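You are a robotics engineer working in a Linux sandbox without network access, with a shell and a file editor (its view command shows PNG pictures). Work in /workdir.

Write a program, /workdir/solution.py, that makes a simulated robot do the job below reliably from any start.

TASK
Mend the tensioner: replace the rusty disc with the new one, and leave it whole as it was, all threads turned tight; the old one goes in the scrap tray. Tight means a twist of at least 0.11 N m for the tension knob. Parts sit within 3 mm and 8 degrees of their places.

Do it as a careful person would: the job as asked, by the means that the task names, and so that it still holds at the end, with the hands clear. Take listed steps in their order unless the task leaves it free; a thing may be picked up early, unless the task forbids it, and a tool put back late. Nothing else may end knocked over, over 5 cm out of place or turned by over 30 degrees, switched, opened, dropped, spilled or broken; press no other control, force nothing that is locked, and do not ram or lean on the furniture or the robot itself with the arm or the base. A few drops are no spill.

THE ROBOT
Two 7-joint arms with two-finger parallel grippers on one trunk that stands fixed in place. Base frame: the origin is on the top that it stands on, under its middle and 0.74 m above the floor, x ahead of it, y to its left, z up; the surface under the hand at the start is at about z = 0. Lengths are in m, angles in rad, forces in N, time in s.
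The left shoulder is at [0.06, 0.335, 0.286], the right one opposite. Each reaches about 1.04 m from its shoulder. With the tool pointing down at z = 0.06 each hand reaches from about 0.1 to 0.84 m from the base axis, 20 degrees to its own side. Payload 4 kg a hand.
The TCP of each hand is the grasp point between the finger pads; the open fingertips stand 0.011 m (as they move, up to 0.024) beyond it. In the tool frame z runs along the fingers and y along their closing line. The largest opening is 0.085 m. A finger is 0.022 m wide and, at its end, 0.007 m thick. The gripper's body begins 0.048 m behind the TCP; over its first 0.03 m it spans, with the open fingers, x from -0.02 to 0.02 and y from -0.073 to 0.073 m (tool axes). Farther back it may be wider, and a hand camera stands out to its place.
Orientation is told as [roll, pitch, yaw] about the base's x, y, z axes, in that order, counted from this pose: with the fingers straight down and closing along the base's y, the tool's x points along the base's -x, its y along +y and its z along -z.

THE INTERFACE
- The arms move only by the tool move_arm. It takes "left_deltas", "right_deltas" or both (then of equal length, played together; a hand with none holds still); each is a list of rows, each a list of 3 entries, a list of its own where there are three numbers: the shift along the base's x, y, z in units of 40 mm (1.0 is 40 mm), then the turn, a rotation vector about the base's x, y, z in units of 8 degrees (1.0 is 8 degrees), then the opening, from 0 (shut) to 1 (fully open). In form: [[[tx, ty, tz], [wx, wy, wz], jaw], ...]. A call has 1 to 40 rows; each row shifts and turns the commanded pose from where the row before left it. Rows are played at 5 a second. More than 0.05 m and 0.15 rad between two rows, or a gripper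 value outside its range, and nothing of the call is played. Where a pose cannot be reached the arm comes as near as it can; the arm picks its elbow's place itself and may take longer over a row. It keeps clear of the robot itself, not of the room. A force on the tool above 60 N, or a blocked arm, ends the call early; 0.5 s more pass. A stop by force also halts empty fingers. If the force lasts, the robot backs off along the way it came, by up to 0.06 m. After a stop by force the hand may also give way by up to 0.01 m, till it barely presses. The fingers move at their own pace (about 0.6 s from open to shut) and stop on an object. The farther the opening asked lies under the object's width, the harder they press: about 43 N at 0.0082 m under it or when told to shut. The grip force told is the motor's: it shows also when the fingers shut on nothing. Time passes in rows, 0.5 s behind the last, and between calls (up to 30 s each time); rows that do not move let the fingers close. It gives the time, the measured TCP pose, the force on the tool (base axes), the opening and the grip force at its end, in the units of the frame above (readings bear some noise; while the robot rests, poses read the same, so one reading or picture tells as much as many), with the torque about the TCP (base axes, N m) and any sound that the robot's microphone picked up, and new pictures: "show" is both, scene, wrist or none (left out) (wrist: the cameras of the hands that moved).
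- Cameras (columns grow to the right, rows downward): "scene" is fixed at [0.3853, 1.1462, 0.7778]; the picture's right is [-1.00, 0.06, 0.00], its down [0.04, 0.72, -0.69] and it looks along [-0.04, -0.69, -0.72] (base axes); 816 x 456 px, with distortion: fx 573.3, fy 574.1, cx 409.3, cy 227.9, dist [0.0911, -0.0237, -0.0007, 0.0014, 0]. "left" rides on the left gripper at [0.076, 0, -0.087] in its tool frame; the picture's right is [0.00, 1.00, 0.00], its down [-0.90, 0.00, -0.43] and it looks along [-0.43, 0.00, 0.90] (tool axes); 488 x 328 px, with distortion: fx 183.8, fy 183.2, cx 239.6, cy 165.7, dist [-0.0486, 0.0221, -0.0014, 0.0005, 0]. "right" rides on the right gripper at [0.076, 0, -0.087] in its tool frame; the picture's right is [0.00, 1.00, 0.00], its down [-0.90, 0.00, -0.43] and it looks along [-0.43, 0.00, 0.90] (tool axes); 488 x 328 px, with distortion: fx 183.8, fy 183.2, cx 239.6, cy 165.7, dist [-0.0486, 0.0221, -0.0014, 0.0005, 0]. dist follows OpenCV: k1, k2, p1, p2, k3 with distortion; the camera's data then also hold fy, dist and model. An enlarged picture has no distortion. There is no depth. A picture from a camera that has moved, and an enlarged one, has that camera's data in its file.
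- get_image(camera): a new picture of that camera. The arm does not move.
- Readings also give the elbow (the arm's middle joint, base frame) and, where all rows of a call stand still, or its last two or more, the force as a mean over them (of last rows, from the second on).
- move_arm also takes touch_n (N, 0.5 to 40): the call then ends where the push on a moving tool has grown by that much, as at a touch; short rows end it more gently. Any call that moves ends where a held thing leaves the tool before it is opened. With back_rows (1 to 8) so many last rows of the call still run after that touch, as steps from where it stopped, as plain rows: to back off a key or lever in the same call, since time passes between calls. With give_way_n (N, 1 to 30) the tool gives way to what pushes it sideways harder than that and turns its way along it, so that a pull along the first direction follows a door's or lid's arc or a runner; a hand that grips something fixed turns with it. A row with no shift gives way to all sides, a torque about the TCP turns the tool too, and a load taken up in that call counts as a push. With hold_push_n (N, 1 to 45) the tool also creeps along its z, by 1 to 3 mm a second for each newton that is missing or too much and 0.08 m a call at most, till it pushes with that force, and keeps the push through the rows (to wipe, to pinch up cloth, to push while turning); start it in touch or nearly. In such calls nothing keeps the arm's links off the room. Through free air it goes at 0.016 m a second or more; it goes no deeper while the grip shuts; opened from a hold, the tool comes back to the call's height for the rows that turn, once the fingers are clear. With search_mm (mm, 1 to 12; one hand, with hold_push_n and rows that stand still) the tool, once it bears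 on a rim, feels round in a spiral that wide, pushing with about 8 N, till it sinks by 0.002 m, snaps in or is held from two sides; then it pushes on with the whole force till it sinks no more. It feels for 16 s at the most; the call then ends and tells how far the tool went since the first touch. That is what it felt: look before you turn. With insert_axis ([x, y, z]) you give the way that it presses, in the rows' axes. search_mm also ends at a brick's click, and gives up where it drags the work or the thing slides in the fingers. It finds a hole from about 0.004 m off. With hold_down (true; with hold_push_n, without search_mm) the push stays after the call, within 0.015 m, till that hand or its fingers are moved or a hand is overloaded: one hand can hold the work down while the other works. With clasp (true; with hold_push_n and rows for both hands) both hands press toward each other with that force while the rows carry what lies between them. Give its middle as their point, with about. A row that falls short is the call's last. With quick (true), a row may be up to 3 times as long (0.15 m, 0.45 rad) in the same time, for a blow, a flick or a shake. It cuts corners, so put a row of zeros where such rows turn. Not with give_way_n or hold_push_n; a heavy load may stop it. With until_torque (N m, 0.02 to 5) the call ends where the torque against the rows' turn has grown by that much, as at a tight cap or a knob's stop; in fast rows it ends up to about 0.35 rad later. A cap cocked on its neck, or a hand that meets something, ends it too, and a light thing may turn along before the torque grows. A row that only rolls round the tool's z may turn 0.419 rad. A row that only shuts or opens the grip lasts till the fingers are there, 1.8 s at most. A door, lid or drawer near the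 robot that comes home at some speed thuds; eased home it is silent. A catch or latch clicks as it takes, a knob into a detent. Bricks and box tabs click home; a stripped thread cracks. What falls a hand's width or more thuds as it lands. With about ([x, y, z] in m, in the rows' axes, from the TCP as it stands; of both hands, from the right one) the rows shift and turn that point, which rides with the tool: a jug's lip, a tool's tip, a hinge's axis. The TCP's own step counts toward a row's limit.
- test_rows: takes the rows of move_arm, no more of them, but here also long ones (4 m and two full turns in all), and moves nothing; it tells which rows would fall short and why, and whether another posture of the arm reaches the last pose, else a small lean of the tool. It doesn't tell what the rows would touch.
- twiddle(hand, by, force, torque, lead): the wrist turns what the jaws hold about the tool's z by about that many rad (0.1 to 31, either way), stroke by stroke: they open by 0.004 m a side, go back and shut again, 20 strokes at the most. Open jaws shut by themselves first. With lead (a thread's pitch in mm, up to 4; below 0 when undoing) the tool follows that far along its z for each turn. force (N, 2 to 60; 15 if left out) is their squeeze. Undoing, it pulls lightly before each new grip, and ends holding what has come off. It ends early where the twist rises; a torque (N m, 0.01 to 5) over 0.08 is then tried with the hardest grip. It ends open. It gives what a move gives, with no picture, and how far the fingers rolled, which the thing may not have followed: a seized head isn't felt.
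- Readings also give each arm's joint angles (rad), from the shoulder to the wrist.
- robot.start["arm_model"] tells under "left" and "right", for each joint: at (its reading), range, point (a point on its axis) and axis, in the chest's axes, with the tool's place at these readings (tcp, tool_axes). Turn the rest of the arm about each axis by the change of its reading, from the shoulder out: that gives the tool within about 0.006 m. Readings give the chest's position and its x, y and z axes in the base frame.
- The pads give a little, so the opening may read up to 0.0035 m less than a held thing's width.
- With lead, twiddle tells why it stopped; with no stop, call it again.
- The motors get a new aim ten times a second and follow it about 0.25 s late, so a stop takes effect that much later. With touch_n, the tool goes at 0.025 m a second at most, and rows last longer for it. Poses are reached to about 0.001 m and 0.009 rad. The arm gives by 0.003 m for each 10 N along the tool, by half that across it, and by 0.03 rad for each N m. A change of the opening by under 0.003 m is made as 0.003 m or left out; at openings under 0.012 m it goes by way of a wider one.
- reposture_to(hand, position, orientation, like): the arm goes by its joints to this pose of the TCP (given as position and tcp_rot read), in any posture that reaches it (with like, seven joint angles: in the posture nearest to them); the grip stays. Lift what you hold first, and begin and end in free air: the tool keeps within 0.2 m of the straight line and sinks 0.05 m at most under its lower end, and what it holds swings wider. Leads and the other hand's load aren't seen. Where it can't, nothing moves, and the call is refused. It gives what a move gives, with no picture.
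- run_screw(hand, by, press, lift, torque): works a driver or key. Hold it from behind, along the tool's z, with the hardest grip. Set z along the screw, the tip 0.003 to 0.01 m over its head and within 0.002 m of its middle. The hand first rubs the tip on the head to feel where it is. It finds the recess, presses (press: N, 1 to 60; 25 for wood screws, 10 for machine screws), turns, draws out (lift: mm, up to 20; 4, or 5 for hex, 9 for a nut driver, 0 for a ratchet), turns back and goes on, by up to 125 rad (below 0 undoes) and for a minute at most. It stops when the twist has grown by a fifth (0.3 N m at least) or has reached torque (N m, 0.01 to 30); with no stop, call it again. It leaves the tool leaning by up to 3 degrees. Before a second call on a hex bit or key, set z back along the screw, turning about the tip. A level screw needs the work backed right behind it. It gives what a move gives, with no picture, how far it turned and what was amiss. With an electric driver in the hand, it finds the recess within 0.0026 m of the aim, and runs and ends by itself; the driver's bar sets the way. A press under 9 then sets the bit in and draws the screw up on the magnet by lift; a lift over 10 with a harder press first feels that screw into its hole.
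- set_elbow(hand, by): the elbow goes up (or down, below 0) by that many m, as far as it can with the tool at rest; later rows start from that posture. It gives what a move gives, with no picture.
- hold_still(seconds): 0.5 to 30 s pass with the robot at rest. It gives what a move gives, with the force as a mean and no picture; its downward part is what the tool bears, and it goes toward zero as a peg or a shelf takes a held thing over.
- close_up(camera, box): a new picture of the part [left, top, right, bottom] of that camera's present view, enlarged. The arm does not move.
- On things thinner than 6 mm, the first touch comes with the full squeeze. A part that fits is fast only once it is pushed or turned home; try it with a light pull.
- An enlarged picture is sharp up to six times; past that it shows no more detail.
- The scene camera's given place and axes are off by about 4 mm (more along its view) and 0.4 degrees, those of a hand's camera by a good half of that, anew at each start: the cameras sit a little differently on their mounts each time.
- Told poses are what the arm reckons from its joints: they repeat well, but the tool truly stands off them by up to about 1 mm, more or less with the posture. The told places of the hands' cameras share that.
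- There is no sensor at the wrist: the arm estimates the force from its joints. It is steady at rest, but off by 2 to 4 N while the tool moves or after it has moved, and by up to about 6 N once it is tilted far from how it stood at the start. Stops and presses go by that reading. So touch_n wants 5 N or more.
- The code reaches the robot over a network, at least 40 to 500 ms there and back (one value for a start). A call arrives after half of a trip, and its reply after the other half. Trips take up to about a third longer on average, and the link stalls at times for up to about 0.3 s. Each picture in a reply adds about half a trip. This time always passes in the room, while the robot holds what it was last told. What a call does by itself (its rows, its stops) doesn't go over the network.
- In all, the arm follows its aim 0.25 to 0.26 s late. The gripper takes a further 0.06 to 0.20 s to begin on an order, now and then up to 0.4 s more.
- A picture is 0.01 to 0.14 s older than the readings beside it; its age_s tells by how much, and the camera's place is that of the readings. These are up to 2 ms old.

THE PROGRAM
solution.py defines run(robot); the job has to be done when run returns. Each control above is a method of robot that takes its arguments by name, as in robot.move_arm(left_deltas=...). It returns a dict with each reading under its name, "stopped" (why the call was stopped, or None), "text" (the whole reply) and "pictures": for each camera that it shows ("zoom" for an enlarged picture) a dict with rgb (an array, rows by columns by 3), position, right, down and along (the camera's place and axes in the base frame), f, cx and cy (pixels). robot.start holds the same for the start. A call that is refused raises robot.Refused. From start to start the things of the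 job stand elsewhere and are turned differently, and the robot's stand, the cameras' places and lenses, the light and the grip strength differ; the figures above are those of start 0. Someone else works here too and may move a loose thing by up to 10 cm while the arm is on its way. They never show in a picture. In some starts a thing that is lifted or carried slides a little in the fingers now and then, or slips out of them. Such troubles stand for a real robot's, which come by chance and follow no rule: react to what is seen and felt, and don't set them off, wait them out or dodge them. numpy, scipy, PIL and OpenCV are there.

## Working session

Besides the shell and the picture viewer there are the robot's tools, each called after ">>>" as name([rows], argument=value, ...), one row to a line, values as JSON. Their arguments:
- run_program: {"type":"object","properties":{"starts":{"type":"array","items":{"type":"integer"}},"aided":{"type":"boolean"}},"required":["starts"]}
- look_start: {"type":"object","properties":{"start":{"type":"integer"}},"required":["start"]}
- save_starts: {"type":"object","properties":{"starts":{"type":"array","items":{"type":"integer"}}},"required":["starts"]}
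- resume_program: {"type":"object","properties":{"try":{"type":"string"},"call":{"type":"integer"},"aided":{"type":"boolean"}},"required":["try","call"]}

Start 0 reads:
time: 0.0
left_position: [0.4064, 0.4778, 0.347]
left_tcp_rot: [0.002, 0.0, -0.003]
left_wrist_force: [0.2, -0.2, -0.2]
left_torque: [0.01, 0.01, -0.01]
left_grip_width: 0.0853
left_finger_force: 0.1
left_joint angles: [-0.014, 0.157, 0.469, 1.571, -0.07, 1.429, -2.649]
left_elbow: [0.1292, 0.337, 0.7009]
right_position: [0.3738, 0.0428, 0.3377]
right_tcp_rot: [0.002, 0.0, 0.0]
right_wrist_force: [0.0, 0.0, 0.0]
right_torque: [0.0, 0.0, 0.0]
right_grip_width: 0.0853
right_finger_force: 0.0
right_joint angles: [0.874, 0.424, 0.009, 1.218, -0.003, 1.497, 2.278]
right_elbow: [0.1751, -0.2009, 0.669]
chest position: [0.0001, -0.0, 0.2859]
chest axes: [[1.0, -0.0002, 0.0], [0.0002, 1.0, 0.0], [0.0, 0.0, 1.0]]
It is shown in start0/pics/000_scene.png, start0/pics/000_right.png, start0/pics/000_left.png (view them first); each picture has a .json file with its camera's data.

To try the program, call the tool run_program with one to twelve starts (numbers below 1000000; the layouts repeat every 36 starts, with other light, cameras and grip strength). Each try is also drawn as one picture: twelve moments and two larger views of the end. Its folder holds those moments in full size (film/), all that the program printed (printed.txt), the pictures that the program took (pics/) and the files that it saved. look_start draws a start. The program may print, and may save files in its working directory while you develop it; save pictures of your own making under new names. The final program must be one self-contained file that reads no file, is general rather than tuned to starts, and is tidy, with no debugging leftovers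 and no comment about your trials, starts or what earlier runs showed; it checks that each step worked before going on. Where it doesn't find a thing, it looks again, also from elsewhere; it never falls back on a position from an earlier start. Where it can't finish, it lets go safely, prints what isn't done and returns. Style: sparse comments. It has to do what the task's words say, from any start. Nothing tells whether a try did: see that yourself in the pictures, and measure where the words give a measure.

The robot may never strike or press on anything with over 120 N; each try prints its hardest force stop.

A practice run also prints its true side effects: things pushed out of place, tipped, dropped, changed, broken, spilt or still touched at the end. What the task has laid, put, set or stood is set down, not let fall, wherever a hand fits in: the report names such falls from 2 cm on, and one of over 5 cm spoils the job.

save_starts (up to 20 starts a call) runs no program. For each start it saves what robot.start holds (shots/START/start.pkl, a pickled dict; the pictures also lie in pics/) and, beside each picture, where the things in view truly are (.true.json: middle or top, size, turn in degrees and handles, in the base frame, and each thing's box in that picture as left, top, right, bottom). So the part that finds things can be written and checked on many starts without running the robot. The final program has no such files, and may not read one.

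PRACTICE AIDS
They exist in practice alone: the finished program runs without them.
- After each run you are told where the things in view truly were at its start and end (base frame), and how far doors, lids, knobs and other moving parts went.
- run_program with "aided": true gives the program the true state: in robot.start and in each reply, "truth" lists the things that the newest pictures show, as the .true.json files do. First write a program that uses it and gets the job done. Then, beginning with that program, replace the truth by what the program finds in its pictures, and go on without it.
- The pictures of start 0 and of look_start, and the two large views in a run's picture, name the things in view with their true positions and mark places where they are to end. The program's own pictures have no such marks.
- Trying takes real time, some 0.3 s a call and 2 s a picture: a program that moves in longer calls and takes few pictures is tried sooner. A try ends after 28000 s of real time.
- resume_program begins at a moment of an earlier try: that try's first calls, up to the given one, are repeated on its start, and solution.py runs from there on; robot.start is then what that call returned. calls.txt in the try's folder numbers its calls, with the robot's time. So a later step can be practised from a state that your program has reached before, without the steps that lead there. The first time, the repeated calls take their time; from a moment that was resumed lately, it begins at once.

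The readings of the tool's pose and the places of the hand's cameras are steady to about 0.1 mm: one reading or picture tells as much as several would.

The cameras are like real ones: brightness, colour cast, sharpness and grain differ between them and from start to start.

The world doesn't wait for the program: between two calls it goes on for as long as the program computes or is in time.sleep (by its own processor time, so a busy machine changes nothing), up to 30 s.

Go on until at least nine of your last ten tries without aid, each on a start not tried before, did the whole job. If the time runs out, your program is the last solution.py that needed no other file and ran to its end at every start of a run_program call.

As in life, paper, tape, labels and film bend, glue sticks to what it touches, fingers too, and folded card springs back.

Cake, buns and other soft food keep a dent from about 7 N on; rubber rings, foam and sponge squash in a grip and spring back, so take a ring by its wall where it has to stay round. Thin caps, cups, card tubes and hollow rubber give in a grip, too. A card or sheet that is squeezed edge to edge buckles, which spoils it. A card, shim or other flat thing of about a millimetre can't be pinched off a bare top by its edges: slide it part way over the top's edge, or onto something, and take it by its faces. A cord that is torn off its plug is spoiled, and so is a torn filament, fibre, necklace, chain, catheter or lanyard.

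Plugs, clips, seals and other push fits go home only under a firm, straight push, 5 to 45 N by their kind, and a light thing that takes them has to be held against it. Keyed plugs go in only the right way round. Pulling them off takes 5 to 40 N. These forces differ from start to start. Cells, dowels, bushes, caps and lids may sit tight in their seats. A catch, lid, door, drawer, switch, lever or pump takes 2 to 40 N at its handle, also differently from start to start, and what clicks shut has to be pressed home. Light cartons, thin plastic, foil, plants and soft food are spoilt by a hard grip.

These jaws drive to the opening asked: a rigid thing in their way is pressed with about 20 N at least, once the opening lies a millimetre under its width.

```bash
cd /workdir; ls -laR . | head -50; cat start0/pics/*.json
```

```text
.:
total 16
drwxr-xr-x  4 agent agent 4096 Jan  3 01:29 .
drwxr-xr-x 22 root  root  4096 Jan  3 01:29 ..
drwxr-xr-x  2 agent agent 4096 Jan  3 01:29 pics
drwxr-xr-x  3 agent agent 4096 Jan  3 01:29 start0

./pics:
total 8
drwxr-xr-x 2 agent agent 4096 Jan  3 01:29 .
drwxr-xr-x 4 agent agent 4096 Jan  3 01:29 ..

./start0:
total 12
drwxr-xr-x 3 agent agent 4096 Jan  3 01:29 .
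drwxr-xr-x 4 agent agent 4096 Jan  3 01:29 ..
drwxr-xr-x 2 agent agent 4096 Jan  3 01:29 pics

./start0/pics:
total 1004
drwxr-xr-x 2 agent agent   4096 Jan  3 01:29 .
drwxr-xr-x 3 agent agent   4096 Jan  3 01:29 ..
-rw-r--r-- 1 agent agent    276 Jan  1  1970 000_left.json
-rw-r--r-- 1 agent agent 265050 Jan  1  1970 000_left.png
-rw-r--r-- 1 agent agent    273 Jan  1  1970 000_right.json
-rw-r--r-- 1 agent agent 245126 Jan  1  1970 000_right.png
-rw-r--r-- 1 agent agent    277 Jan  1  1970 000_scene.json
-rw-r--r-- 1 agent agent 495609 Jan  1  1970 000_scene.png
{"position": [0.3307, 0.4778, 0.4327], "right": [0.0061, 1.0, -0.0009], "down": [0.9029, -0.0052, 0.4298], "along": [0.4298, -0.0034, -0.9029], "f": 183.8, "cx": 239.6, "cy": 165.7, "fy": 183.2, "dist": [-0.0486, 0.0221, -0.0014, 0.0005, 0], "model": "radial", "age_s": 0.028}{"position": [0.2995, 0.0419, 0.4236], "right": [0.002, 1.0, -0.0009], "down": [0.9023, -0.0015, 0.431], "along": [0.431, -0.0016, -0.9023], "f": 183.8, "cx": 239.6, "cy": 165.7, "fy": 183.2, "dist": [-0.0486, 0.0221, -0.0014, 0.0005, 0], "model": "radial", "age_s": 0.046}{"position": [0.3853, 1.1462, 0.7778], "right": [-0.9983, 0.0581, 0.0], "down": [0.0418, 0.7184, -0.6944], "along": [-0.0403, -0.6932, -0.7196], "f": 573.3, "cx": 409.3, "cy": 227.9, "fy": 574.1, "dist": [0.0911, -0.0237, -0.0007, 0.0014, 0], "model": "radial", "age_s": 0.029}
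```

View /workdir/start0/pics/000_scene.png

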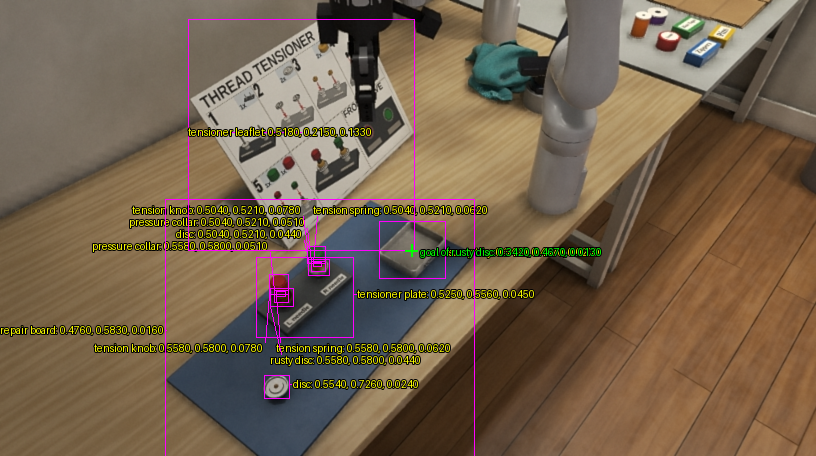

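View /workdir/start0/pics/000_right.png

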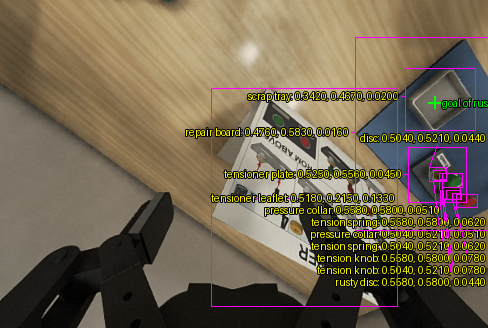

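View /workdir/start0/pics/000_left.png

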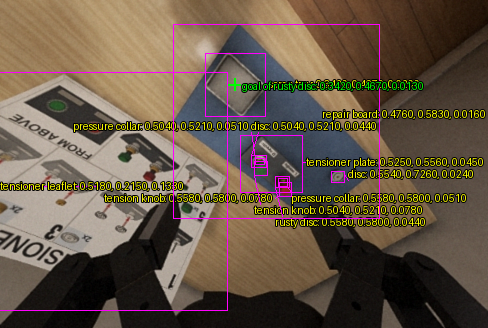

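>>> save_starts(starts=[0,1,2,3,4,5,6,7,8,9,10,11,12,13,14,15,16,17,18,19])

```text
shots/0: start.pkl, pics/000_scene.true.json, pics/000_right.true.json, pics/000_left.true.json
shots/1: start.pkl, pics/000_scene.true.json, pics/000_right.true.json, pics/000_left.true.json
shots/2: start.pkl, pics/000_scene.true.json, pics/000_right.true.json, pics/000_left.true.json
shots/3: start.pkl, pics/000_scene.true.json, pics/000_right.true.json, pics/000_left.true.json
shots/4: start.pkl, pics/000_scene.true.json, pics/000_right.true.json, pics/000_left.true.json
shots/5: start.pkl, pics/000_scene.true.json, pics/000_right.true.json, pics/000_left.true.json
shots/6: start.pkl, pics/000_scene.true.json, pics/000_right.true.json, pics/000_left.true.json
shots/7: start.pkl, pics/000_scene.true.json, pics/000_right.true.json, pics/000_left.true.json
shots/8: start.pkl, pics/000_scene.true.json, pics/000_right.true.json, pics/000_left.true.json
shots/9: start.pkl, pics/000_scene.true.json, pics/000_right.true.json, pics/000_left.true.json
shots/10: start.pkl, pics/000_scene.true.json, pics/000_right.true.json, pics/000_left.true.json
shots/11: start.pkl, pics/000_scene.true.json, pics/000_right.true.json, pics/000_left.true.json
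shots/12: start.pkl, pics/000_scene.true.json, pics/000_right.true.json, pics/000_left.true.json
shots/13: start.pkl, pics/000_scene.true.json, pics/000_right.true.json, pics/000_left.true.json
shots/14: start.pkl, pics/000_scene.true.json, pics/000_right.true.json, pics/000_left.true.json
start 15: the simulator could not run this start; take another
shots/16: start.pkl, pics/000_scene.true.json, pics/000_right.true.json, pics/000_left.true.json
shots/17: start.pkl, pics/000_scene.true.json, pics/000_right.true.json, pics/000_left.true.json
shots/18: start.pkl, pics/000_scene.true.json, pics/000_right.true.json, pics/000_left.true.json
shots/19: start.pkl, pics/000_scene.true.json, pics/000_right.true.json, pics/000_left.true.json
```

```bash
cd /workdir; ls -R shots | head -30; cat shots/0/pics/*scene.true.json; nproc; free -g; python3 -c "import cv2,scipy,numpy,sys;print(cv2.__version__,scipy.__version__,numpy.__version__,sys.version)"; pip list 2>/dev/null
```

```text
shots:
0
1
10
11
12
13
14
16
17
18
19
2
3
4
5
6
7
8
9

shots/0:
pics
start.pkl

shots/0/pics:
000_left.json
000_left.png
000_left.true.json
000_right.json
{"time_s": 0.0, "things": [{"name": "tensioner plate", "centre": [0.525, 0.556, 0.045], "size": [0.15, 0.076, 0.071], "yaw": -133.0, "tilt": 0, "foot_top_z": [0.009, 0.08], "box": [256, 257, 353, 337]}, {"name": "disc", "centre": [0.554, 0.726, 0.024], "size": [0.034, 0.034, 0.006], "yaw": -129.0, "tilt": 0, "foot_top_z": [0.021, 0.027], "box": [264, 375, 289, 398]}, {"name": "pressure collar", "centre": [0.558, 0.58, 0.051], "size": [0.022, 0.021, 0.008], "yaw": -133.0, "tilt": 0, "foot_top_z": [0.047, 0.055], "box": [274, 290, 288, 302]}, {"name": "tension spring", "centre": [0.558, 0.58, 0.062], "size": [0.014, 0.013, 0.015], "yaw": -133.0, "tilt":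 0, "foot_top_z": [0.055, 0.07], "box": [276, 291, 285, 296]}, {"name": "disc", "centre": [0.504, 0.521, 0.044], "size": [0.034, 0.034, 0.006], "yaw": -133.0, "tilt": 0, "foot_top_z": [0.041, 0.047], "box": [308, 259, 329, 275]}, {"name": "pressure collar", "centre": [0.504, 0.521, 0.051], "size": [0.022, 0.021, 0.008], "yaw": -133.0, "tilt": 0, "foot_top_z": [0.047, 0.055], "box": [311, 261, 325, 271]}, {"name": "tension spring", "centre": [0.504, 0.521, 0.062], "size": [0.014, 0.013, 0.015], "yaw": -133.0, "tilt": 0, "foot_top_z": [0.055, 0.07], "box": [313, 262, 321, 266]}, {"name": "tension knob", "centre": [0.558, 0.58, 0.078], "size": [0.027, 0.026, 0.016], "yaw": -133.0, "tilt": 0, "foot_top_z": [0.07, 0.086], "box": [269, 274, 288, 294]}, {"name": "tension knob", "centre": [0.504, 0.521, 0.078], "size": [0.027, 0.026, 0.016], "yaw": -133.0, "tilt": 0, "foot_top_z": [0.07, 0.086], "box": [307, 246, 325, 263]}, {"name": "rusty disc", "centre": [0.558, 0.58, 0.044], "size": [0.034, 0.034, 0.006], "yaw": -133.0, "tilt": 0, "foot_top_z": [0.041, 0.047], "box": [270, 288, 293, 306]}, {"name": "scrap", "top": [0.342, 0.467, 0.013], "size": [0.094, 0.074], "yaw": -129.0}, {"name": "scrap tray", "centre": [0.342, 0.467, 0.02], "size": [0.1, 0.08, 0.022], "yaw": -129.0, "tilt": 0, "foot_top_z": [0.009, 0.031], "box": [379, 221, 445, 278]}, {"name": "tensioner leaflet", "centre": [0.518, 0.215, 0.133], "size": [0.42, 0.193, 0.265], "yaw": -126.0, "tilt": 0, "foot_top_z": [0.0, 0.265], "box": [188, 19, 414, 250]}, {"name": "repair board", "centre": [0.476, 0.583, 0.016], "size": [0.48, 0.24, 0.031], "yaw": -129.0, "tilt": 0, "foot_top_z": [0.0, 0.031], "box": [165, 199, 474, 461]}]}2
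               total        used        free      shared  buff/cache   available
Mem:               3           0           3           0           0           3
Swap:              0           0           0
4.12.0 1.16.1 2.3.5 3.13.15 (main, Aug  5 2026, 12:25:43) [GCC 15.3.0]
```

>>> save_starts(starts=[20,21,22,23,24,25,26,27,28,29,30,31,32,33,34,35,51])

```text
shots/20: start.pkl, pics/000_scene.true.json, pics/000_right.true.json, pics/000_left.true.json
shots/21: start.pkl, pics/000_scene.true.json, pics/000_right.true.json, pics/000_left.true.json
shots/22: start.pkl, pics/000_scene.true.json, pics/000_right.true.json, pics/000_left.true.json
shots/23: start.pkl, pics/000_scene.true.json, pics/000_right.true.json, pics/000_left.true.json
start 24: the simulator could not run this start; take another
shots/25: start.pkl, pics/000_scene.true.json, pics/000_right.true.json, pics/000_left.true.json
shots/26: start.pkl, pics/000_scene.true.json, pics/000_right.true.json, pics/000_left.true.json
shots/27: start.pkl, pics/000_scene.true.json, pics/000_right.true.json, pics/000_left.true.json
shots/28: start.pkl, pics/000_scene.true.json, pics/000_right.true.json, pics/000_left.true.json
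start 29: the simulator could not run this start; take another
shots/30: start.pkl, pics/000_scene.true.json, pics/000_right.true.json, pics/000_left.true.json
shots/31: start.pkl, pics/000_scene.true.json, pics/000_right.true.json, pics/000_left.true.json
shots/32: start.pkl, pics/000_scene.true.json, pics/000_right.true.json, pics/000_left.true.json
shots/33: start.pkl, pics/000_scene.true.json, pics/000_right.true.json, pics/000_left.true.json
shots/34: start.pkl, pics/000_scene.true.json, pics/000_right.true.json, pics/000_left.true.json
shots/35: start.pkl, pics/000_scene.true.json, pics/000_right.true.json, pics/000_left.true.json
shots/51: start.pkl, pics/000_scene.true.json, pics/000_right.true.json, pics/000_left.true.json
```

```bash
cd /workdir; cat > show.py <<'E'
import pickle,json,numpy as np
s=pickle.load(open('shots/0/start.pkl','rb'))
for k,v in s.items():
    if k=='pictures':
        for c,p in v.items(): print(c,{a:(b if a!='rgb' else b.shape) for a,b in p.items()})
    else: print(k,':',v)
E
python3 show.py
python3 -c "
from PIL import Image
im=Image.open('shots/0/pics/000_scene.png');im.resize((1632,912),Image.LANCZOS).save('pics/a.png')"
```

```text
stopped : None
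text : time: 0.0
left_position: [0.4064, 0.4778, 0.347]
left_tcp_rot: [0.002, 0.0, -0.003]
left_wrist_force: [0.2, -0.2, -0.2]
left_torque: [0.01, 0.01, -0.01]
left_grip_width: 0.0853
left_finger_force: 0.1
left_joint angles: [-0.014, 0.157, 0.469, 1.571, -0.07, 1.429, -2.649]
left_elbow: [0.1292, 0.337, 0.7009]
right_position: [0.3738, 0.0428, 0.3377]
right_tcp_rot: [0.002, 0.0, 0.0]
right_wrist_force: [0.0, 0.0, 0.0]
right_torque: [0.0, 0.0, 0.0]
right_grip_width: 0.0853
right_finger_force: 0.0
right_joint angles: [0.874, 0.424, 0.009, 1.218, -0.003, 1.497, 2.278]
right_elbow: [0.1751, -0.2009, 0.669]
chest position: [0.0001, -0.0, 0.2859]
chest axes: [[1.0, -0.0002, 0.0], [0.0002, 1.0, 0.0], [0.0, 0.0, 1.0]]
time : 0.0
left_position : [0.4064, 0.4778, 0.347]
left_tcp_rot : [0.002, 0.0, -0.003]
left_wrist_force : [0.2, -0.2, -0.2]
left_torque : [0.01, 0.01, -0.01]
left_grip_width : 0.0853
left_finger_force : 0.1
left_joint angles : [-0.014, 0.157, 0.469, 1.571, -0.07, 1.429, -2.649]
left_elbow : [0.1292, 0.337, 0.7009]
right_position : [0.3738, 0.0428, 0.3377]
right_tcp_rot : [0.002, 0.0, 0.0]
right_wrist_force : [0.0, 0.0, 0.0]
right_torque : [0.0, 0.0, 0.0]
right_grip_width : 0.0853
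right_finger_force : 0.0
right_joint angles : [0.874, 0.424, 0.009, 1.218, -0.003, 1.497, 2.278]
right_elbow : [0.1751, -0.2009, 0.669]
chest position : [0.0001, -0.0, 0.2859]
chest axes : [[1.0, -0.0002, 0.0], [0.0002, 1.0, 0.0], [0.0, 0.0, 1.0]]
scene {'position': array([0.3853, 1.1462, 0.7778]), 'right': array([-0.9983,  0.0581,  0.    ]), 'down': array([ 0.0418,  0.7184, -0.6944]), 'along': array([-0.0403, -0.6932, -0.7196]), 'f': 573.3, 'cx': 409.3, 'cy': 227.9, 'fy': 574.1, 'dist': array([ 0.0911, -0.0237, -0.0007,  0.0014,  0.    ]), 'model': 'radial', 'age_s': 0.029, 'rgb': (456, 816, 3)}
right {'position': array([0.2995, 0.0419, 0.4236]), 'right': array([ 2.e-03,  1.e+00, -9.e-04]), 'down': array([ 0.9023, -0.0015,  0.431 ]), 'along': array([ 0.431 , -0.0016, -0.9023]), 'f': 183.8, 'cx': 239.6, 'cy': 165.7, 'fy': 183.2, 'dist': array([-0.0486,  0.0221, -0.0014,  0.0005,  0.    ]), 'model': 'radial', 'age_s': 0.046, 'rgb': (328, 488, 3)}
left {'position': array([0.3307, 0.4778, 0.4327]), 'right': array([ 6.1e-03,  1.0e+00, -9.0e-04]), 'down': array([ 0.9029, -0.0052,  0.4298]), 'along': array([ 0.4298, -0.0034, -0.9029]), 'f': 183.8, 'cx': 239.6, 'cy': 165.7, 'fy': 183.2, 'dist': array([-0.0486,  0.0221, -0.0014,  0.0005,  0.    ]), 'model': 'radial', 'age_s': 0.028, 'rgb': (328, 488, 3)}
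arm_model : {'left': {'at': [-0.01484, 0.15673, 0.46914, 1.57132, -0.06946, 1.42977, -2.64906], 'range': [[-3.05433, 3.05433], [-2.19911, 2.19911], [-3.05433, 3.05433], [0.03491, 2.53073], [-3.05433, 3.05433], [-2.04204, 2.04204], [-3.05433, 3.05433]], 'point': [[0.06, 0.33, -0.1283], [0.0599, 0.3354, 0.0], [0.0927, 0.3422, 0.2078], [0.1284, 0.3371, 0.4152], [0.3136, 0.4284, 0.3856], [0.4063, 0.4775, 0.3708], [0.4063, 0.4777, 0.2033]], 'axis': [[0.0, 0.0, -1.0], [-0.0148, 0.9999, 0.0], [0.1561, 0.0023, 0.9877], [-0.4597, 0.8853, 0.0706], [0.8741, 0.4651, -0.1398], [-0.4695, 0.8829, 0.002], [-0.0003, 0.002, -1.0]], 'slides': [False, False, False, False, False, False, False], 'tcp': [0.4062, 0.478, 0.0613], 'tool_axes': [[-1.0, 0.0039, 0.0003], [0.0039, 1.0, 0.002], [-0.0003, 0.002, -1.0]]}, 'right': {'at': [0.87371, 0.42377, 0.00925, 1.21807, -0.00436, 1.49802, 2.27696], 'range': [[-3.05433, 3.05433], [-2.19911, 2.19911], [-3.05433, 3.05433], [0.03491, 2.53073], [-3.05433, 3.05433], [-2.04204, 2.04204], [-3.05433, 3.05433]], 'point': [[0.06, -0.33, -0.1283], [0.0641, -0.3335, 0.0], [0.1245, -0.2712, 0.1918], [0.1752, -0.2008, 0.3836], [0.3052, -0.0384, 0.3688], [0.3736, 0.0421, 0.3613], [0.3736, 0.0425, 0.1938]], 'axis': [[0.0, 0.0, 1.0], [-0.7667, 0.642, 0.0], [-0.264, -0.3152, -0.9116], [-0.7612, 0.6485, -0.0038], [-0.6471, -0.7591, 0.0708], [-0.761, 0.6487, 0.0005], [-0.0008, -0.0017, 1.0]], 'slides': [False, False, False, False, False, False, False], 'tcp': [0.3738, 0.0428, 0.0518], 'tool_axes': [[-1.0, -0.0003, -0.0008], [-0.0003, 1.0, 0.0017], [0.0008, 0.0017, -1.0]]}}
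```

View /workdir/pics/a.png

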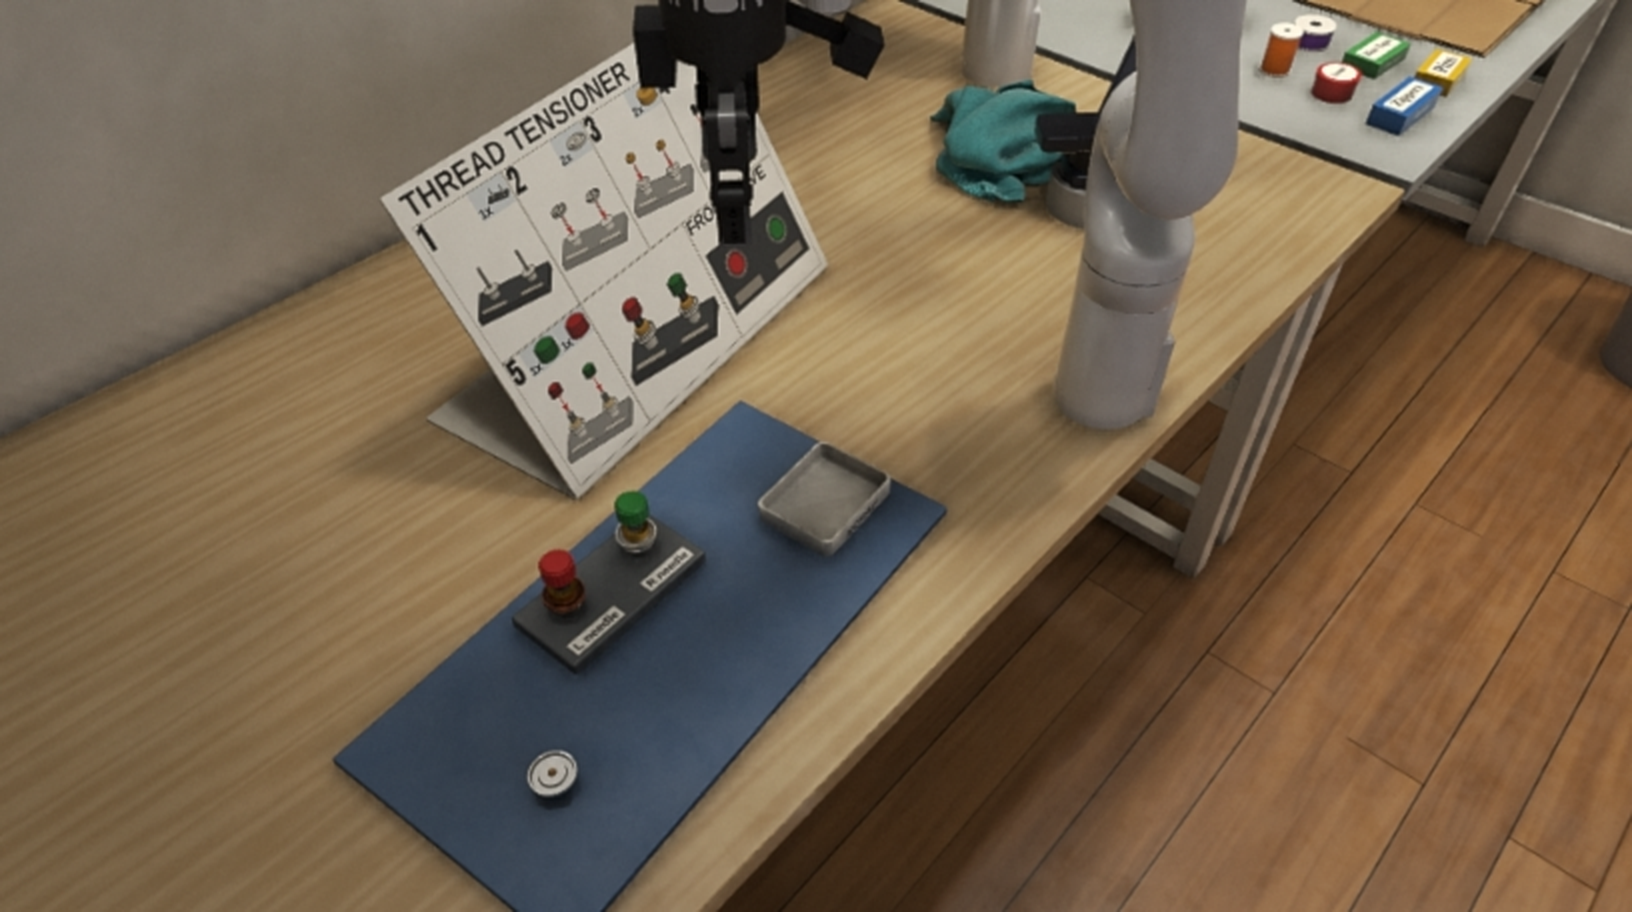

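```bash
cd /workdir; cat > mont.py <<'E'
from PIL import Image, ImageDraw
import os,json,sys
ids=sorted(int(d) for d in os.listdir('shots'))
for k in range(0,len(ids),12):
    M=Image.new('RGB',(3*680,4*380))
    for j,i in enumerate(ids[k:k+12]):
        im=Image.open(f'shots/{i}/pics/000_scene.png').resize((680,380),Image.LANCZOS)
        ImageDraw.Draw(im).text((5,5),str(i),fill='yellow',font_size=24)
        M.paste(im,((j%3)*680,(j//3)*380))
    M.save(f'pics/m{k//12}.png')
import pickle
for i in ids:
    T={}
    for c in ['scene','left','right']:
        for t in json.load(open(f'shots/{i}/pics/000_{c}.true.json'))['things']:
            T[(t['name'],tuple(t.get('centre',t.get('top'))))]=t
    s=pickle.load(open(f'shots/{i}/start.pkl','rb'))
    print(i,'L',s['left_position'],'R',s['right_position'],'cam',s['pictures']['scene']['position'])
    print('   ',' | '.join(f"{n} {list(c)} {t['yaw']}" for (n,c),t in T.items() if n in('tensioner plate','disc','rusty disc','scrap tray','repair board','tensioner leaflet')))
    oth=[n for (n,c) in T if n not in('tensioner plate','disc','rusty disc','scrap tray','repair board','tensioner leaflet','pressure collar','tension spring','tension knob','scrap')]
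    if oth: print('   OTHER',oth)
E
python3 mont.py
```

```text
0 L [0.4064, 0.4778, 0.347] R [0.3738, 0.0428, 0.3377] cam [0.3853 1.1462 0.7778]
    tensioner plate [0.525, 0.556, 0.045] -133.0 | disc [0.554, 0.726, 0.024] -129.0 | disc [0.504, 0.521, 0.044] -133.0 | rusty disc [0.558, 0.58, 0.044] -133.0 | scrap tray [0.342, 0.467, 0.02] -129.0 | tensioner leaflet [0.518, 0.215, 0.133] -126.0 | repair board [0.476, 0.583, 0.016] -129.0
1 L [0.3825, 0.5448, 0.3339] R [0.3759, 0.011, 0.355] cam [-0.4071  0.2878  0.6389]
    tensioner plate [0.416, 0.534, 0.045] -148.0 | disc [0.485, 0.592, 0.026] -148.0 | disc [0.387, 0.506, 0.044] -148.0 | rusty disc [0.455, 0.549, 0.044] -148.0 | tensioner leaflet [0.451, 0.134, 0.133] -133.0 | repair board [0.369, 0.478, 0.016] -146.0 | scrap tray [0.263, 0.408, 0.02] -144.0
2 L [0.4253, 0.6206, 0.2977] R [0.3692, 0.073, 0.3312] cam [0.1462 0.6704 1.0367]
    tensioner plate [0.35, 0.586, 0.045] -131.0 | disc [0.478, 0.681, 0.024] -141.0 | disc [0.33, 0.551, 0.044] -131.0 | rusty disc [0.383, 0.611, 0.044] -131.0 | repair board [0.373, 0.557, 0.016] -141.0 | tensioner leaflet [0.486, 0.289, 0.133] -138.0 | scrap tray [0.218, 0.47, 0.02] -141.0
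3 L [0.3612, 0.5306, 0.3606] R [0.3741, 0.0418, 0.2885] cam [-0.2774  0.009   0.5862]
    tensioner plate [0.386, 0.479, 0.045] -160.0 | disc [0.454, 0.6, 0.024] -131.0 | disc [0.351, 0.458, 0.044] -160.0 | rusty disc [0.426, 0.485, 0.044] -160.0 | tensioner leaflet [0.421, 0.125, 0.133] -132.0 | repair board [0.372, 0.459, 0.016] -131.0 | scrap tray [0.292, 0.35, 0.02] 121.0
4 L [0.2095, 0.7817, 0.2587] R [0.3697, 0.0703, 0.3457] cam [0.5443 1.1173 0.8005]
    tensioner plate [0.386, 0.608, 0.045] -115.0 | disc [0.475, 0.732, 0.024] -126.0 | disc [0.377, 0.569, 0.044] -115.0 | rusty disc [0.411, 0.641, 0.044] -115.0 | tensioner leaflet [0.477, 0.243, 0.133] -136.0 | repair board [0.404, 0.585, 0.016] -126.0 | scrap tray [0.277, 0.462, 0.02] -126.0
5 L [0.1702, 0.6627, 0.3105] R [0.3708, 0.0615, 0.2613] cam [0.2284 0.7935 0.9832]
    tensioner plate [0.316, 0.569, 0.045] -130.0 | disc [0.435, 0.671, 0.024] -136.0 | disc [0.297, 0.533, 0.044] -130.0 | rusty disc [0.348, 0.595, 0.044] -130.0 | tensioner leaflet [0.412, 0.255, 0.133] -134.0 | repair board [0.34, 0.538, 0.016] -136.0 | scrap tray [0.194, 0.438, 0.02] -136.0
6 L [0.3695, 0.5639, 0.353] R [0.3758, 0.029, 0.329] cam [0.5074 1.0287 0.7737]
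    tensioner plate [0.404, 0.446, 0.045] -157.0 | disc [0.508, 0.603, 0.024] -137.0 | disc [0.37, 0.423, 0.044] -157.0 | rusty disc [0.443, 0.454, 0.044] -157.0 | tensioner leaflet [0.508, 0.191, 0.133] -136.0 | repair board [0.41, 0.472, 0.016] -137.0 | scrap tray [0.261, 0.376, 0.02] -137.0
7 L [0.2083, 0.7813, 0.2581] R [0.3762, 0.0036, 0.2926] cam [0.5107 1.0801 0.8022]
    tensioner plate [0.371, 0.592, 0.045] -86.0 | disc [0.422, 0.705, 0.024] -130.0 | disc [0.382, 0.552, 0.044] -86.0 | rusty disc [0.376, 0.632, 0.044] -86.0 | tensioner leaflet [0.443, 0.282, 0.133] -137.0 | repair board [0.343, 0.563, 0.016] -130.0 | scrap tray [0.209, 0.447, 0.02] -130.0
8 L [0.4277, 0.5907, 0.264] R [0.3757, 0.0229, 0.2903] cam [0.2426 1.1782 0.4473]
    tensioner plate [0.498, 0.537, 0.045] -126.0 | disc [0.468, 0.623, 0.024] -131.0 | disc [0.481, 0.5, 0.044] -126.0 | rusty disc [0.528, 0.565, 0.044] -126.0 | tensioner leaflet [0.48, 0.162, 0.133] -123.0 | repair board [0.385, 0.483, 0.016] -131.0 | scrap tray [0.352, 0.394, 0.02] 34.0
9 L [0.4622, 0.5745, 0.3309] R [0.3697, 0.0694, 0.353] cam [0.3924 1.0889 0.8429]
    tensioner plate [0.423, 0.587, 0.045] -125.0 | disc [0.474, 0.717, 0.024] -136.0 | disc [0.407, 0.55, 0.044] -125.0 | rusty disc [0.453, 0.616, 0.044] -125.0 | repair board [0.38, 0.584, 0.016] -136.0 | tensioner leaflet [0.447, 0.283, 0.133] -140.0 | scrap tray [0.276, 0.495, 0.02] 28.0
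10 L [0.4287, 0.6083, 0.2593] R [0.3763, 0.0064, 0.3348] cam [0.328  1.0287 0.8449]
    tensioner plate [0.276, 0.535, 0.045] -176.0 | disc [0.379, 0.677, 0.024] -130.0 | disc [0.237, 0.524, 0.044] -176.0 | rusty disc [0.316, 0.53, 0.044] -176.0 | repair board [0.3, 0.535, 0.016] -130.0 | tensioner leaflet [0.35, 0.165, 0.133] -141.0 | scrap tray [0.165, 0.419, 0.02] -130.0
11 L [0.4687, 0.5843, 0.2837] R [0.3762, 0.0066, 0.2581] cam [-0.1173  0.0725  0.8315]
    tensioner plate [0.355, 0.53, 0.045] -108.0 | disc [0.465, 0.642, 0.024] -132.0 | disc [0.35, 0.49, 0.044] -108.0 | rusty disc [0.375, 0.566, 0.044] -108.0 | tensioner leaflet [0.432, 0.211, 0.133] -135.0 | repair board [0.38, 0.504, 0.016] -132.0 | scrap tray [0.24, 0.395, 0.02] -132.0
12 L [0.4948, 0.5653, 0.292] R [0.3714, 0.0606, 0.3184] cam [0.4337 1.2406 0.6418]
    tensioner plate [0.382, 0.554, 0.045] -141.0 | disc [0.465, 0.706, 0.024] -137.0 | disc [0.356, 0.523, 0.044] -141.0 | rusty disc [0.418, 0.573, 0.044] -141.0 | repair board [0.37, 0.574, 0.016] -137.0 | tensioner leaflet [0.481, 0.262, 0.133] -128.0 | scrap tray [0.222, 0.476, 0.02] -137.0
13 L [0.395, 0.4529, 0.3235] R [0.3761, 0.0074, 0.2592] cam [0.4832 1.1343 0.7642]
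    tensioner plate [0.435, 0.594, 0.045] -150.0 | disc [0.534, 0.694, 0.024] -138.0 | disc [0.405, 0.568, 0.044] -150.0 | rusty disc [0.474, 0.608, 0.044] -150.0 | tensioner leaflet [0.53, 0.233, 0.133] -126.0 | scrap tray [0.284, 0.472, 0.02] -138.0 | repair board [0.434, 0.566, 0.016] -138.0
14 L [0.4258, 0.6035, 0.2852] R [0.3755, 0.0113, 0.2759] cam [-0.1021  0.0565  0.8258]
    tensioner plate [0.468, 0.549, 0.045] -140.0 | disc [0.52, 0.656, 0.024] -132.0 | disc [0.443, 0.517, 0.044] -140.0 | rusty disc [0.504, 0.568, 0.044] -140.0 | repair board [0.436, 0.517, 0.016] -132.0 | tensioner leaflet [0.5, 0.231, 0.133] -135.0 | scrap tray [0.351, 0.416, 0.02] -57.0
16 L [0.4892, 0.5398, 0.2805] R [0.3754, 0.0179, 0.3529] cam [0.1093 0.8851 1.3321]
    tensioner plate [0.4, 0.589, 0.045] -144.0 | disc [0.419, 0.688, 0.024] -126.0 | disc [0.372, 0.559, 0.044] -144.0 | rusty disc [0.437, 0.606, 0.044] -144.0 | repair board [0.349, 0.541, 0.016] -126.0 | tensioner leaflet [0.405, 0.172, 0.133] -141.0 | scrap tray [0.268, 0.485, 0.02] -105.0
17 L [0.3973, 0.6075, 0.2946] R [0.3759, 0.0008, 0.3536] cam [0.0192 0.6436 1.0595]
    tensioner plate [0.388, 0.609, 0.045] -95.0 | disc [0.505, 0.754, 0.024] -130.0 | disc [0.392, 0.568, 0.044] -95.0 | rusty disc [0.399, 0.648, 0.044] -95.0 | repair board [0.425, 0.612, 0.016] -130.0 | scrap tray [0.29, 0.497, 0.02] -130.0 | tensioner leaflet [0.464, 0.255, 0.133] -136.0
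18 L [0.3808, 0.5697, 0.3154] R [0.3721, 0.0528, 0.3288] cam [0.2599 1.1023 0.7989]
    tensioner plate [0.411, 0.529, 0.045] -131.0 | disc [0.498, 0.692, 0.024] -135.0 | disc [0.391, 0.493, 0.044] -131.0 | rusty disc [0.443, 0.554, 0.044] -131.0 | tensioner leaflet [0.485, 0.177, 0.133] -127.0 | repair board [0.406, 0.558, 0.016] -135.0 | scrap tray [0.261, 0.455, 0.02] -135.0
19 L [0.4187, 0.4585, 0.2815] R [0.3756, 0.0135, 0.303] cam [0.461  1.0337 0.8444]
    tensioner plate [0.39, 0.521, 0.045] -125.0 | disc [0.48, 0.691, 0.024] -131.0 | disc [0.374, 0.483, 0.044] -125.0 | rusty disc [0.42, 0.549, 0.044] -125.0 | repair board [0.397, 0.551, 0.016] -131.0 | tensioner leaflet [0.496, 0.237, 0.133] -140.0 | scrap tray [0.259, 0.44, 0.02] -131.0
20 L [0.38, 0.5713, 0.308] R [0.3712, 0.0603, 0.3154] cam [0.5278 0.9726 0.7738]
    tensioner plate [0.445, 0.485, 0.045] -119.0 | disc [0.492, 0.595, 0.024] -145.0 | disc [0.433, 0.447, 0.044] -119.0 | rusty disc [0.472, 0.516, 0.044] -119.0 | tensioner leaflet [0.492, 0.177, 0.133] -133.0 | repair board [0.379, 0.478, 0.016] -145.0 | scrap tray [0.303, 0.372, 0.02] -11.0
21 L [0.4331, 0.6152, 0.2516] R [0.3762, 0.007, 0.2913] cam [-0.7404  0.3028  1.3765]
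    tensioner plate [0.429, 0.548, 0.045] -104.0 | disc [0.433, 0.634, 0.026] -133.0 | disc [0.428, 0.508, 0.044] -104.0 | rusty disc [0.447, 0.585, 0.044] -104.0 | tensioner leaflet [0.412, 0.181, 0.133] -133.0 | repair board [0.337, 0.502, 0.016] -136.0 | scrap tray [0.324, 0.38, 0.02] 84.0
22 L [0.403, 0.4184, 0.2918] R [0.3756, 0.0216, 0.2648] cam [0.2446 1.1179 0.785 ]
    tensioner plate [0.321, 0.615, 0.045] -164.0 | disc [0.367, 0.711, 0.024] -135.0 | disc [0.285, 0.596, 0.044] -164.0 | rusty disc [0.362, 0.618, 0.044] -164.0 | tensioner leaflet [0.413, 0.302, 0.133] -132.0 | scrap tray [0.22, 0.483, 0.02] 165.0 | repair board [0.277, 0.576, 0.016] -135.0
23 L [0.41, 0.4872, 0.3394] R [0.3762, 0.0022, 0.2583] cam [0.0448 0.5876 0.9834]
    tensioner plate [0.389, 0.554, 0.045] -148.0 | disc [0.434, 0.65, 0.024] -134.0 | disc [0.359, 0.526, 0.044] -148.0 | rusty disc [0.427, 0.568, 0.044] -148.0 | tensioner leaflet [0.458, 0.224, 0.133] -140.0 | repair board [0.344, 0.515, 0.016] -134.0 | scrap tray [0.266, 0.401, 0.02] -145.0
25 L [0.4349, 0.5249, 0.3594] R [0.3768, 0.0047, 0.343] cam [0.4829 1.1177 0.7939]
    tensioner plate [0.402, 0.558, 0.045] -125.0 | disc [0.515, 0.695, 0.024] -134.0 | disc [0.385, 0.521, 0.044] -125.0 | rusty disc [0.431, 0.586, 0.044] -125.0 | repair board [0.425, 0.559, 0.016] -134.0 | tensioner leaflet [0.46, 0.234, 0.133] -131.0 | scrap tray [0.282, 0.455, 0.02] -134.0
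26 L [0.2074, 0.7813, 0.2732] R [0.3765, 0.0017, 0.2757] cam [0.3159 1.1569 0.8021]
    tensioner plate [0.333, 0.59, 0.045] -118.0 | disc [0.467, 0.719, 0.024] -140.0 | disc [0.321, 0.551, 0.044] -118.0 | rusty disc [0.359, 0.621, 0.044] -118.0 | tensioner leaflet [0.432, 0.249, 0.133] -130.0 | repair board [0.363, 0.593, 0.016] -140.0 | scrap tray [0.21, 0.504, 0.02] -140.0
27 L [0.4226, 0.6225, 0.2527] R [0.3708, 0.0633, 0.2765] cam [-1.1097  0.0445  0.662 ]
    tensioner plate [0.44, 0.58, 0.045] -125.0 | disc [0.521, 0.665, 0.024] -137.0 | disc [0.423, 0.543, 0.044] -125.0 | rusty disc [0.469, 0.608, 0.044] -125.0 | repair board [0.423, 0.534, 0.016] -137.0 | tensioner leaflet [0.52, 0.237, 0.133] -135.0 | scrap tray [0.368, 0.411, 0.02] 13.0
28 L [0.4214, 0.6232, 0.3081] R [0.3726, 0.0519, 0.3468] cam [0.5674 0.9526 0.8443]
    tensioner plate [0.395, 0.536, 0.045] -96.0 | disc [0.456, 0.635, 0.024] -133.0 | disc [0.398, 0.496, 0.044] -96.0 | rusty disc [0.407, 0.575, 0.044] -96.0 | repair board [0.368, 0.498, 0.016] -133.0 | tensioner leaflet [0.509, 0.212, 0.133] -148.0 | scrap tray [0.255, 0.434, 0.02] -162.0
30 L [0.4488, 0.5718, 0.3109] R [0.3725, 0.0532, 0.2762] cam [0.4822 1.1003 0.7546]
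    tensioner plate [0.353, 0.55, 0.045] -123.0 | disc [0.429, 0.652, 0.024] -137.0 | disc [0.339, 0.512, 0.044] -123.0 | rusty disc [0.382, 0.58, 0.044] -123.0 | tensioner leaflet [0.426, 0.243, 0.133] -140.0 | repair board [0.332, 0.521, 0.016] -137.0 | scrap tray [0.207, 0.485, 0.02] -46.0
31 L [0.4205, 0.6237, 0.2575] R [0.3723, 0.053, 0.3482] cam [0.3467 1.2998 0.3521]
    tensioner plate [0.482, 0.567, 0.045] -149.0 | disc [0.521, 0.683, 0.024] -128.0 | disc [0.452, 0.54, 0.044] -149.0 | rusty disc [0.52, 0.581, 0.044] -149.0 | repair board [0.445, 0.539, 0.016] -128.0 | scrap tray [0.388, 0.43, 0.02] -162.0 | tensioner leaflet [0.547, 0.259, 0.133] -134.0
32 L [0.5135, 0.5291, 0.2752] R [0.3758, 0.0207, 0.2835] cam [0.2177 0.8797 1.3286]
    tensioner plate [0.37, 0.503, 0.045] -171.0 | disc [0.471, 0.666, 0.024] -135.0 | disc [0.332, 0.489, 0.044] -171.0 | rusty disc [0.411, 0.501, 0.044] -171.0 | repair board [0.379, 0.531, 0.016] -135.0 | tensioner leaflet [0.476, 0.223, 0.133] -142.0 | scrap tray [0.234, 0.428, 0.02] -135.0
33 L [0.2071, 0.7816, 0.2553] R [0.375, 0.0266, 0.3158] cam [-0.4215  0.3225  1.2107]
    tensioner plate [0.273, 0.562, 0.045] -92.0 | disc [0.366, 0.698, 0.024] -125.0 | disc [0.28, 0.521, 0.044] -92.0 | rusty disc [0.282, 0.601, 0.044] -92.0 | tensioner leaflet [0.357, 0.212, 0.133] -136.0 | repair board [0.299, 0.549, 0.016] -125.0 | scrap tray [0.174, 0.423, 0.02] -125.0
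34 L [0.4667, 0.5623, 0.2582] R [0.376, 0.009, 0.2851] cam [0.4165 0.9914 0.8553]
    tensioner plate [0.366, 0.583, 0.045] -129.0 | disc [0.425, 0.649, 0.026] -135.0 | disc [0.348, 0.547, 0.044] -129.0 | rusty disc [0.398, 0.608, 0.044] -129.0 | tensioner leaflet [0.387, 0.19, 0.133] -140.0 | repair board [0.331, 0.516, 0.016] -136.0 | scrap tray [0.185, 0.414, 0.02] -136.0
35 L [0.3409, 0.5258, 0.3604] R [0.3757, 0.0162, 0.3047] cam [0.4194 1.1015 0.706 ]
    tensioner plate [0.453, 0.529, 0.045] -125.0 | disc [0.534, 0.63, 0.024] -135.0 | disc [0.436, 0.492, 0.044] -125.0 | rusty disc [0.483, 0.557, 0.044] -125.0 | tensioner leaflet [0.502, 0.206, 0.133] -133.0 | repair board [0.443, 0.495, 0.016] -135.0 | scrap tray [0.362, 0.383, 0.02] -115.0
51 L [0.4286, 0.6552, 0.2644] R [0.3762, 0.0012, 0.3187] cam [0.3368 1.2308 0.4732]
    tensioner plate [0.422, 0.496, 0.045] -155.0 | disc [0.449, 0.622, 0.024] -130.0 | disc [0.39, 0.471, 0.044] -155.0 | rusty disc [0.462, 0.506, 0.044] -155.0 | repair board [0.369, 0.48, 0.016] -130.0 | tensioner leaflet [0.466, 0.193, 0.133] -132.0 | scrap tray [0.261, 0.426, 0.02] 47.0
```

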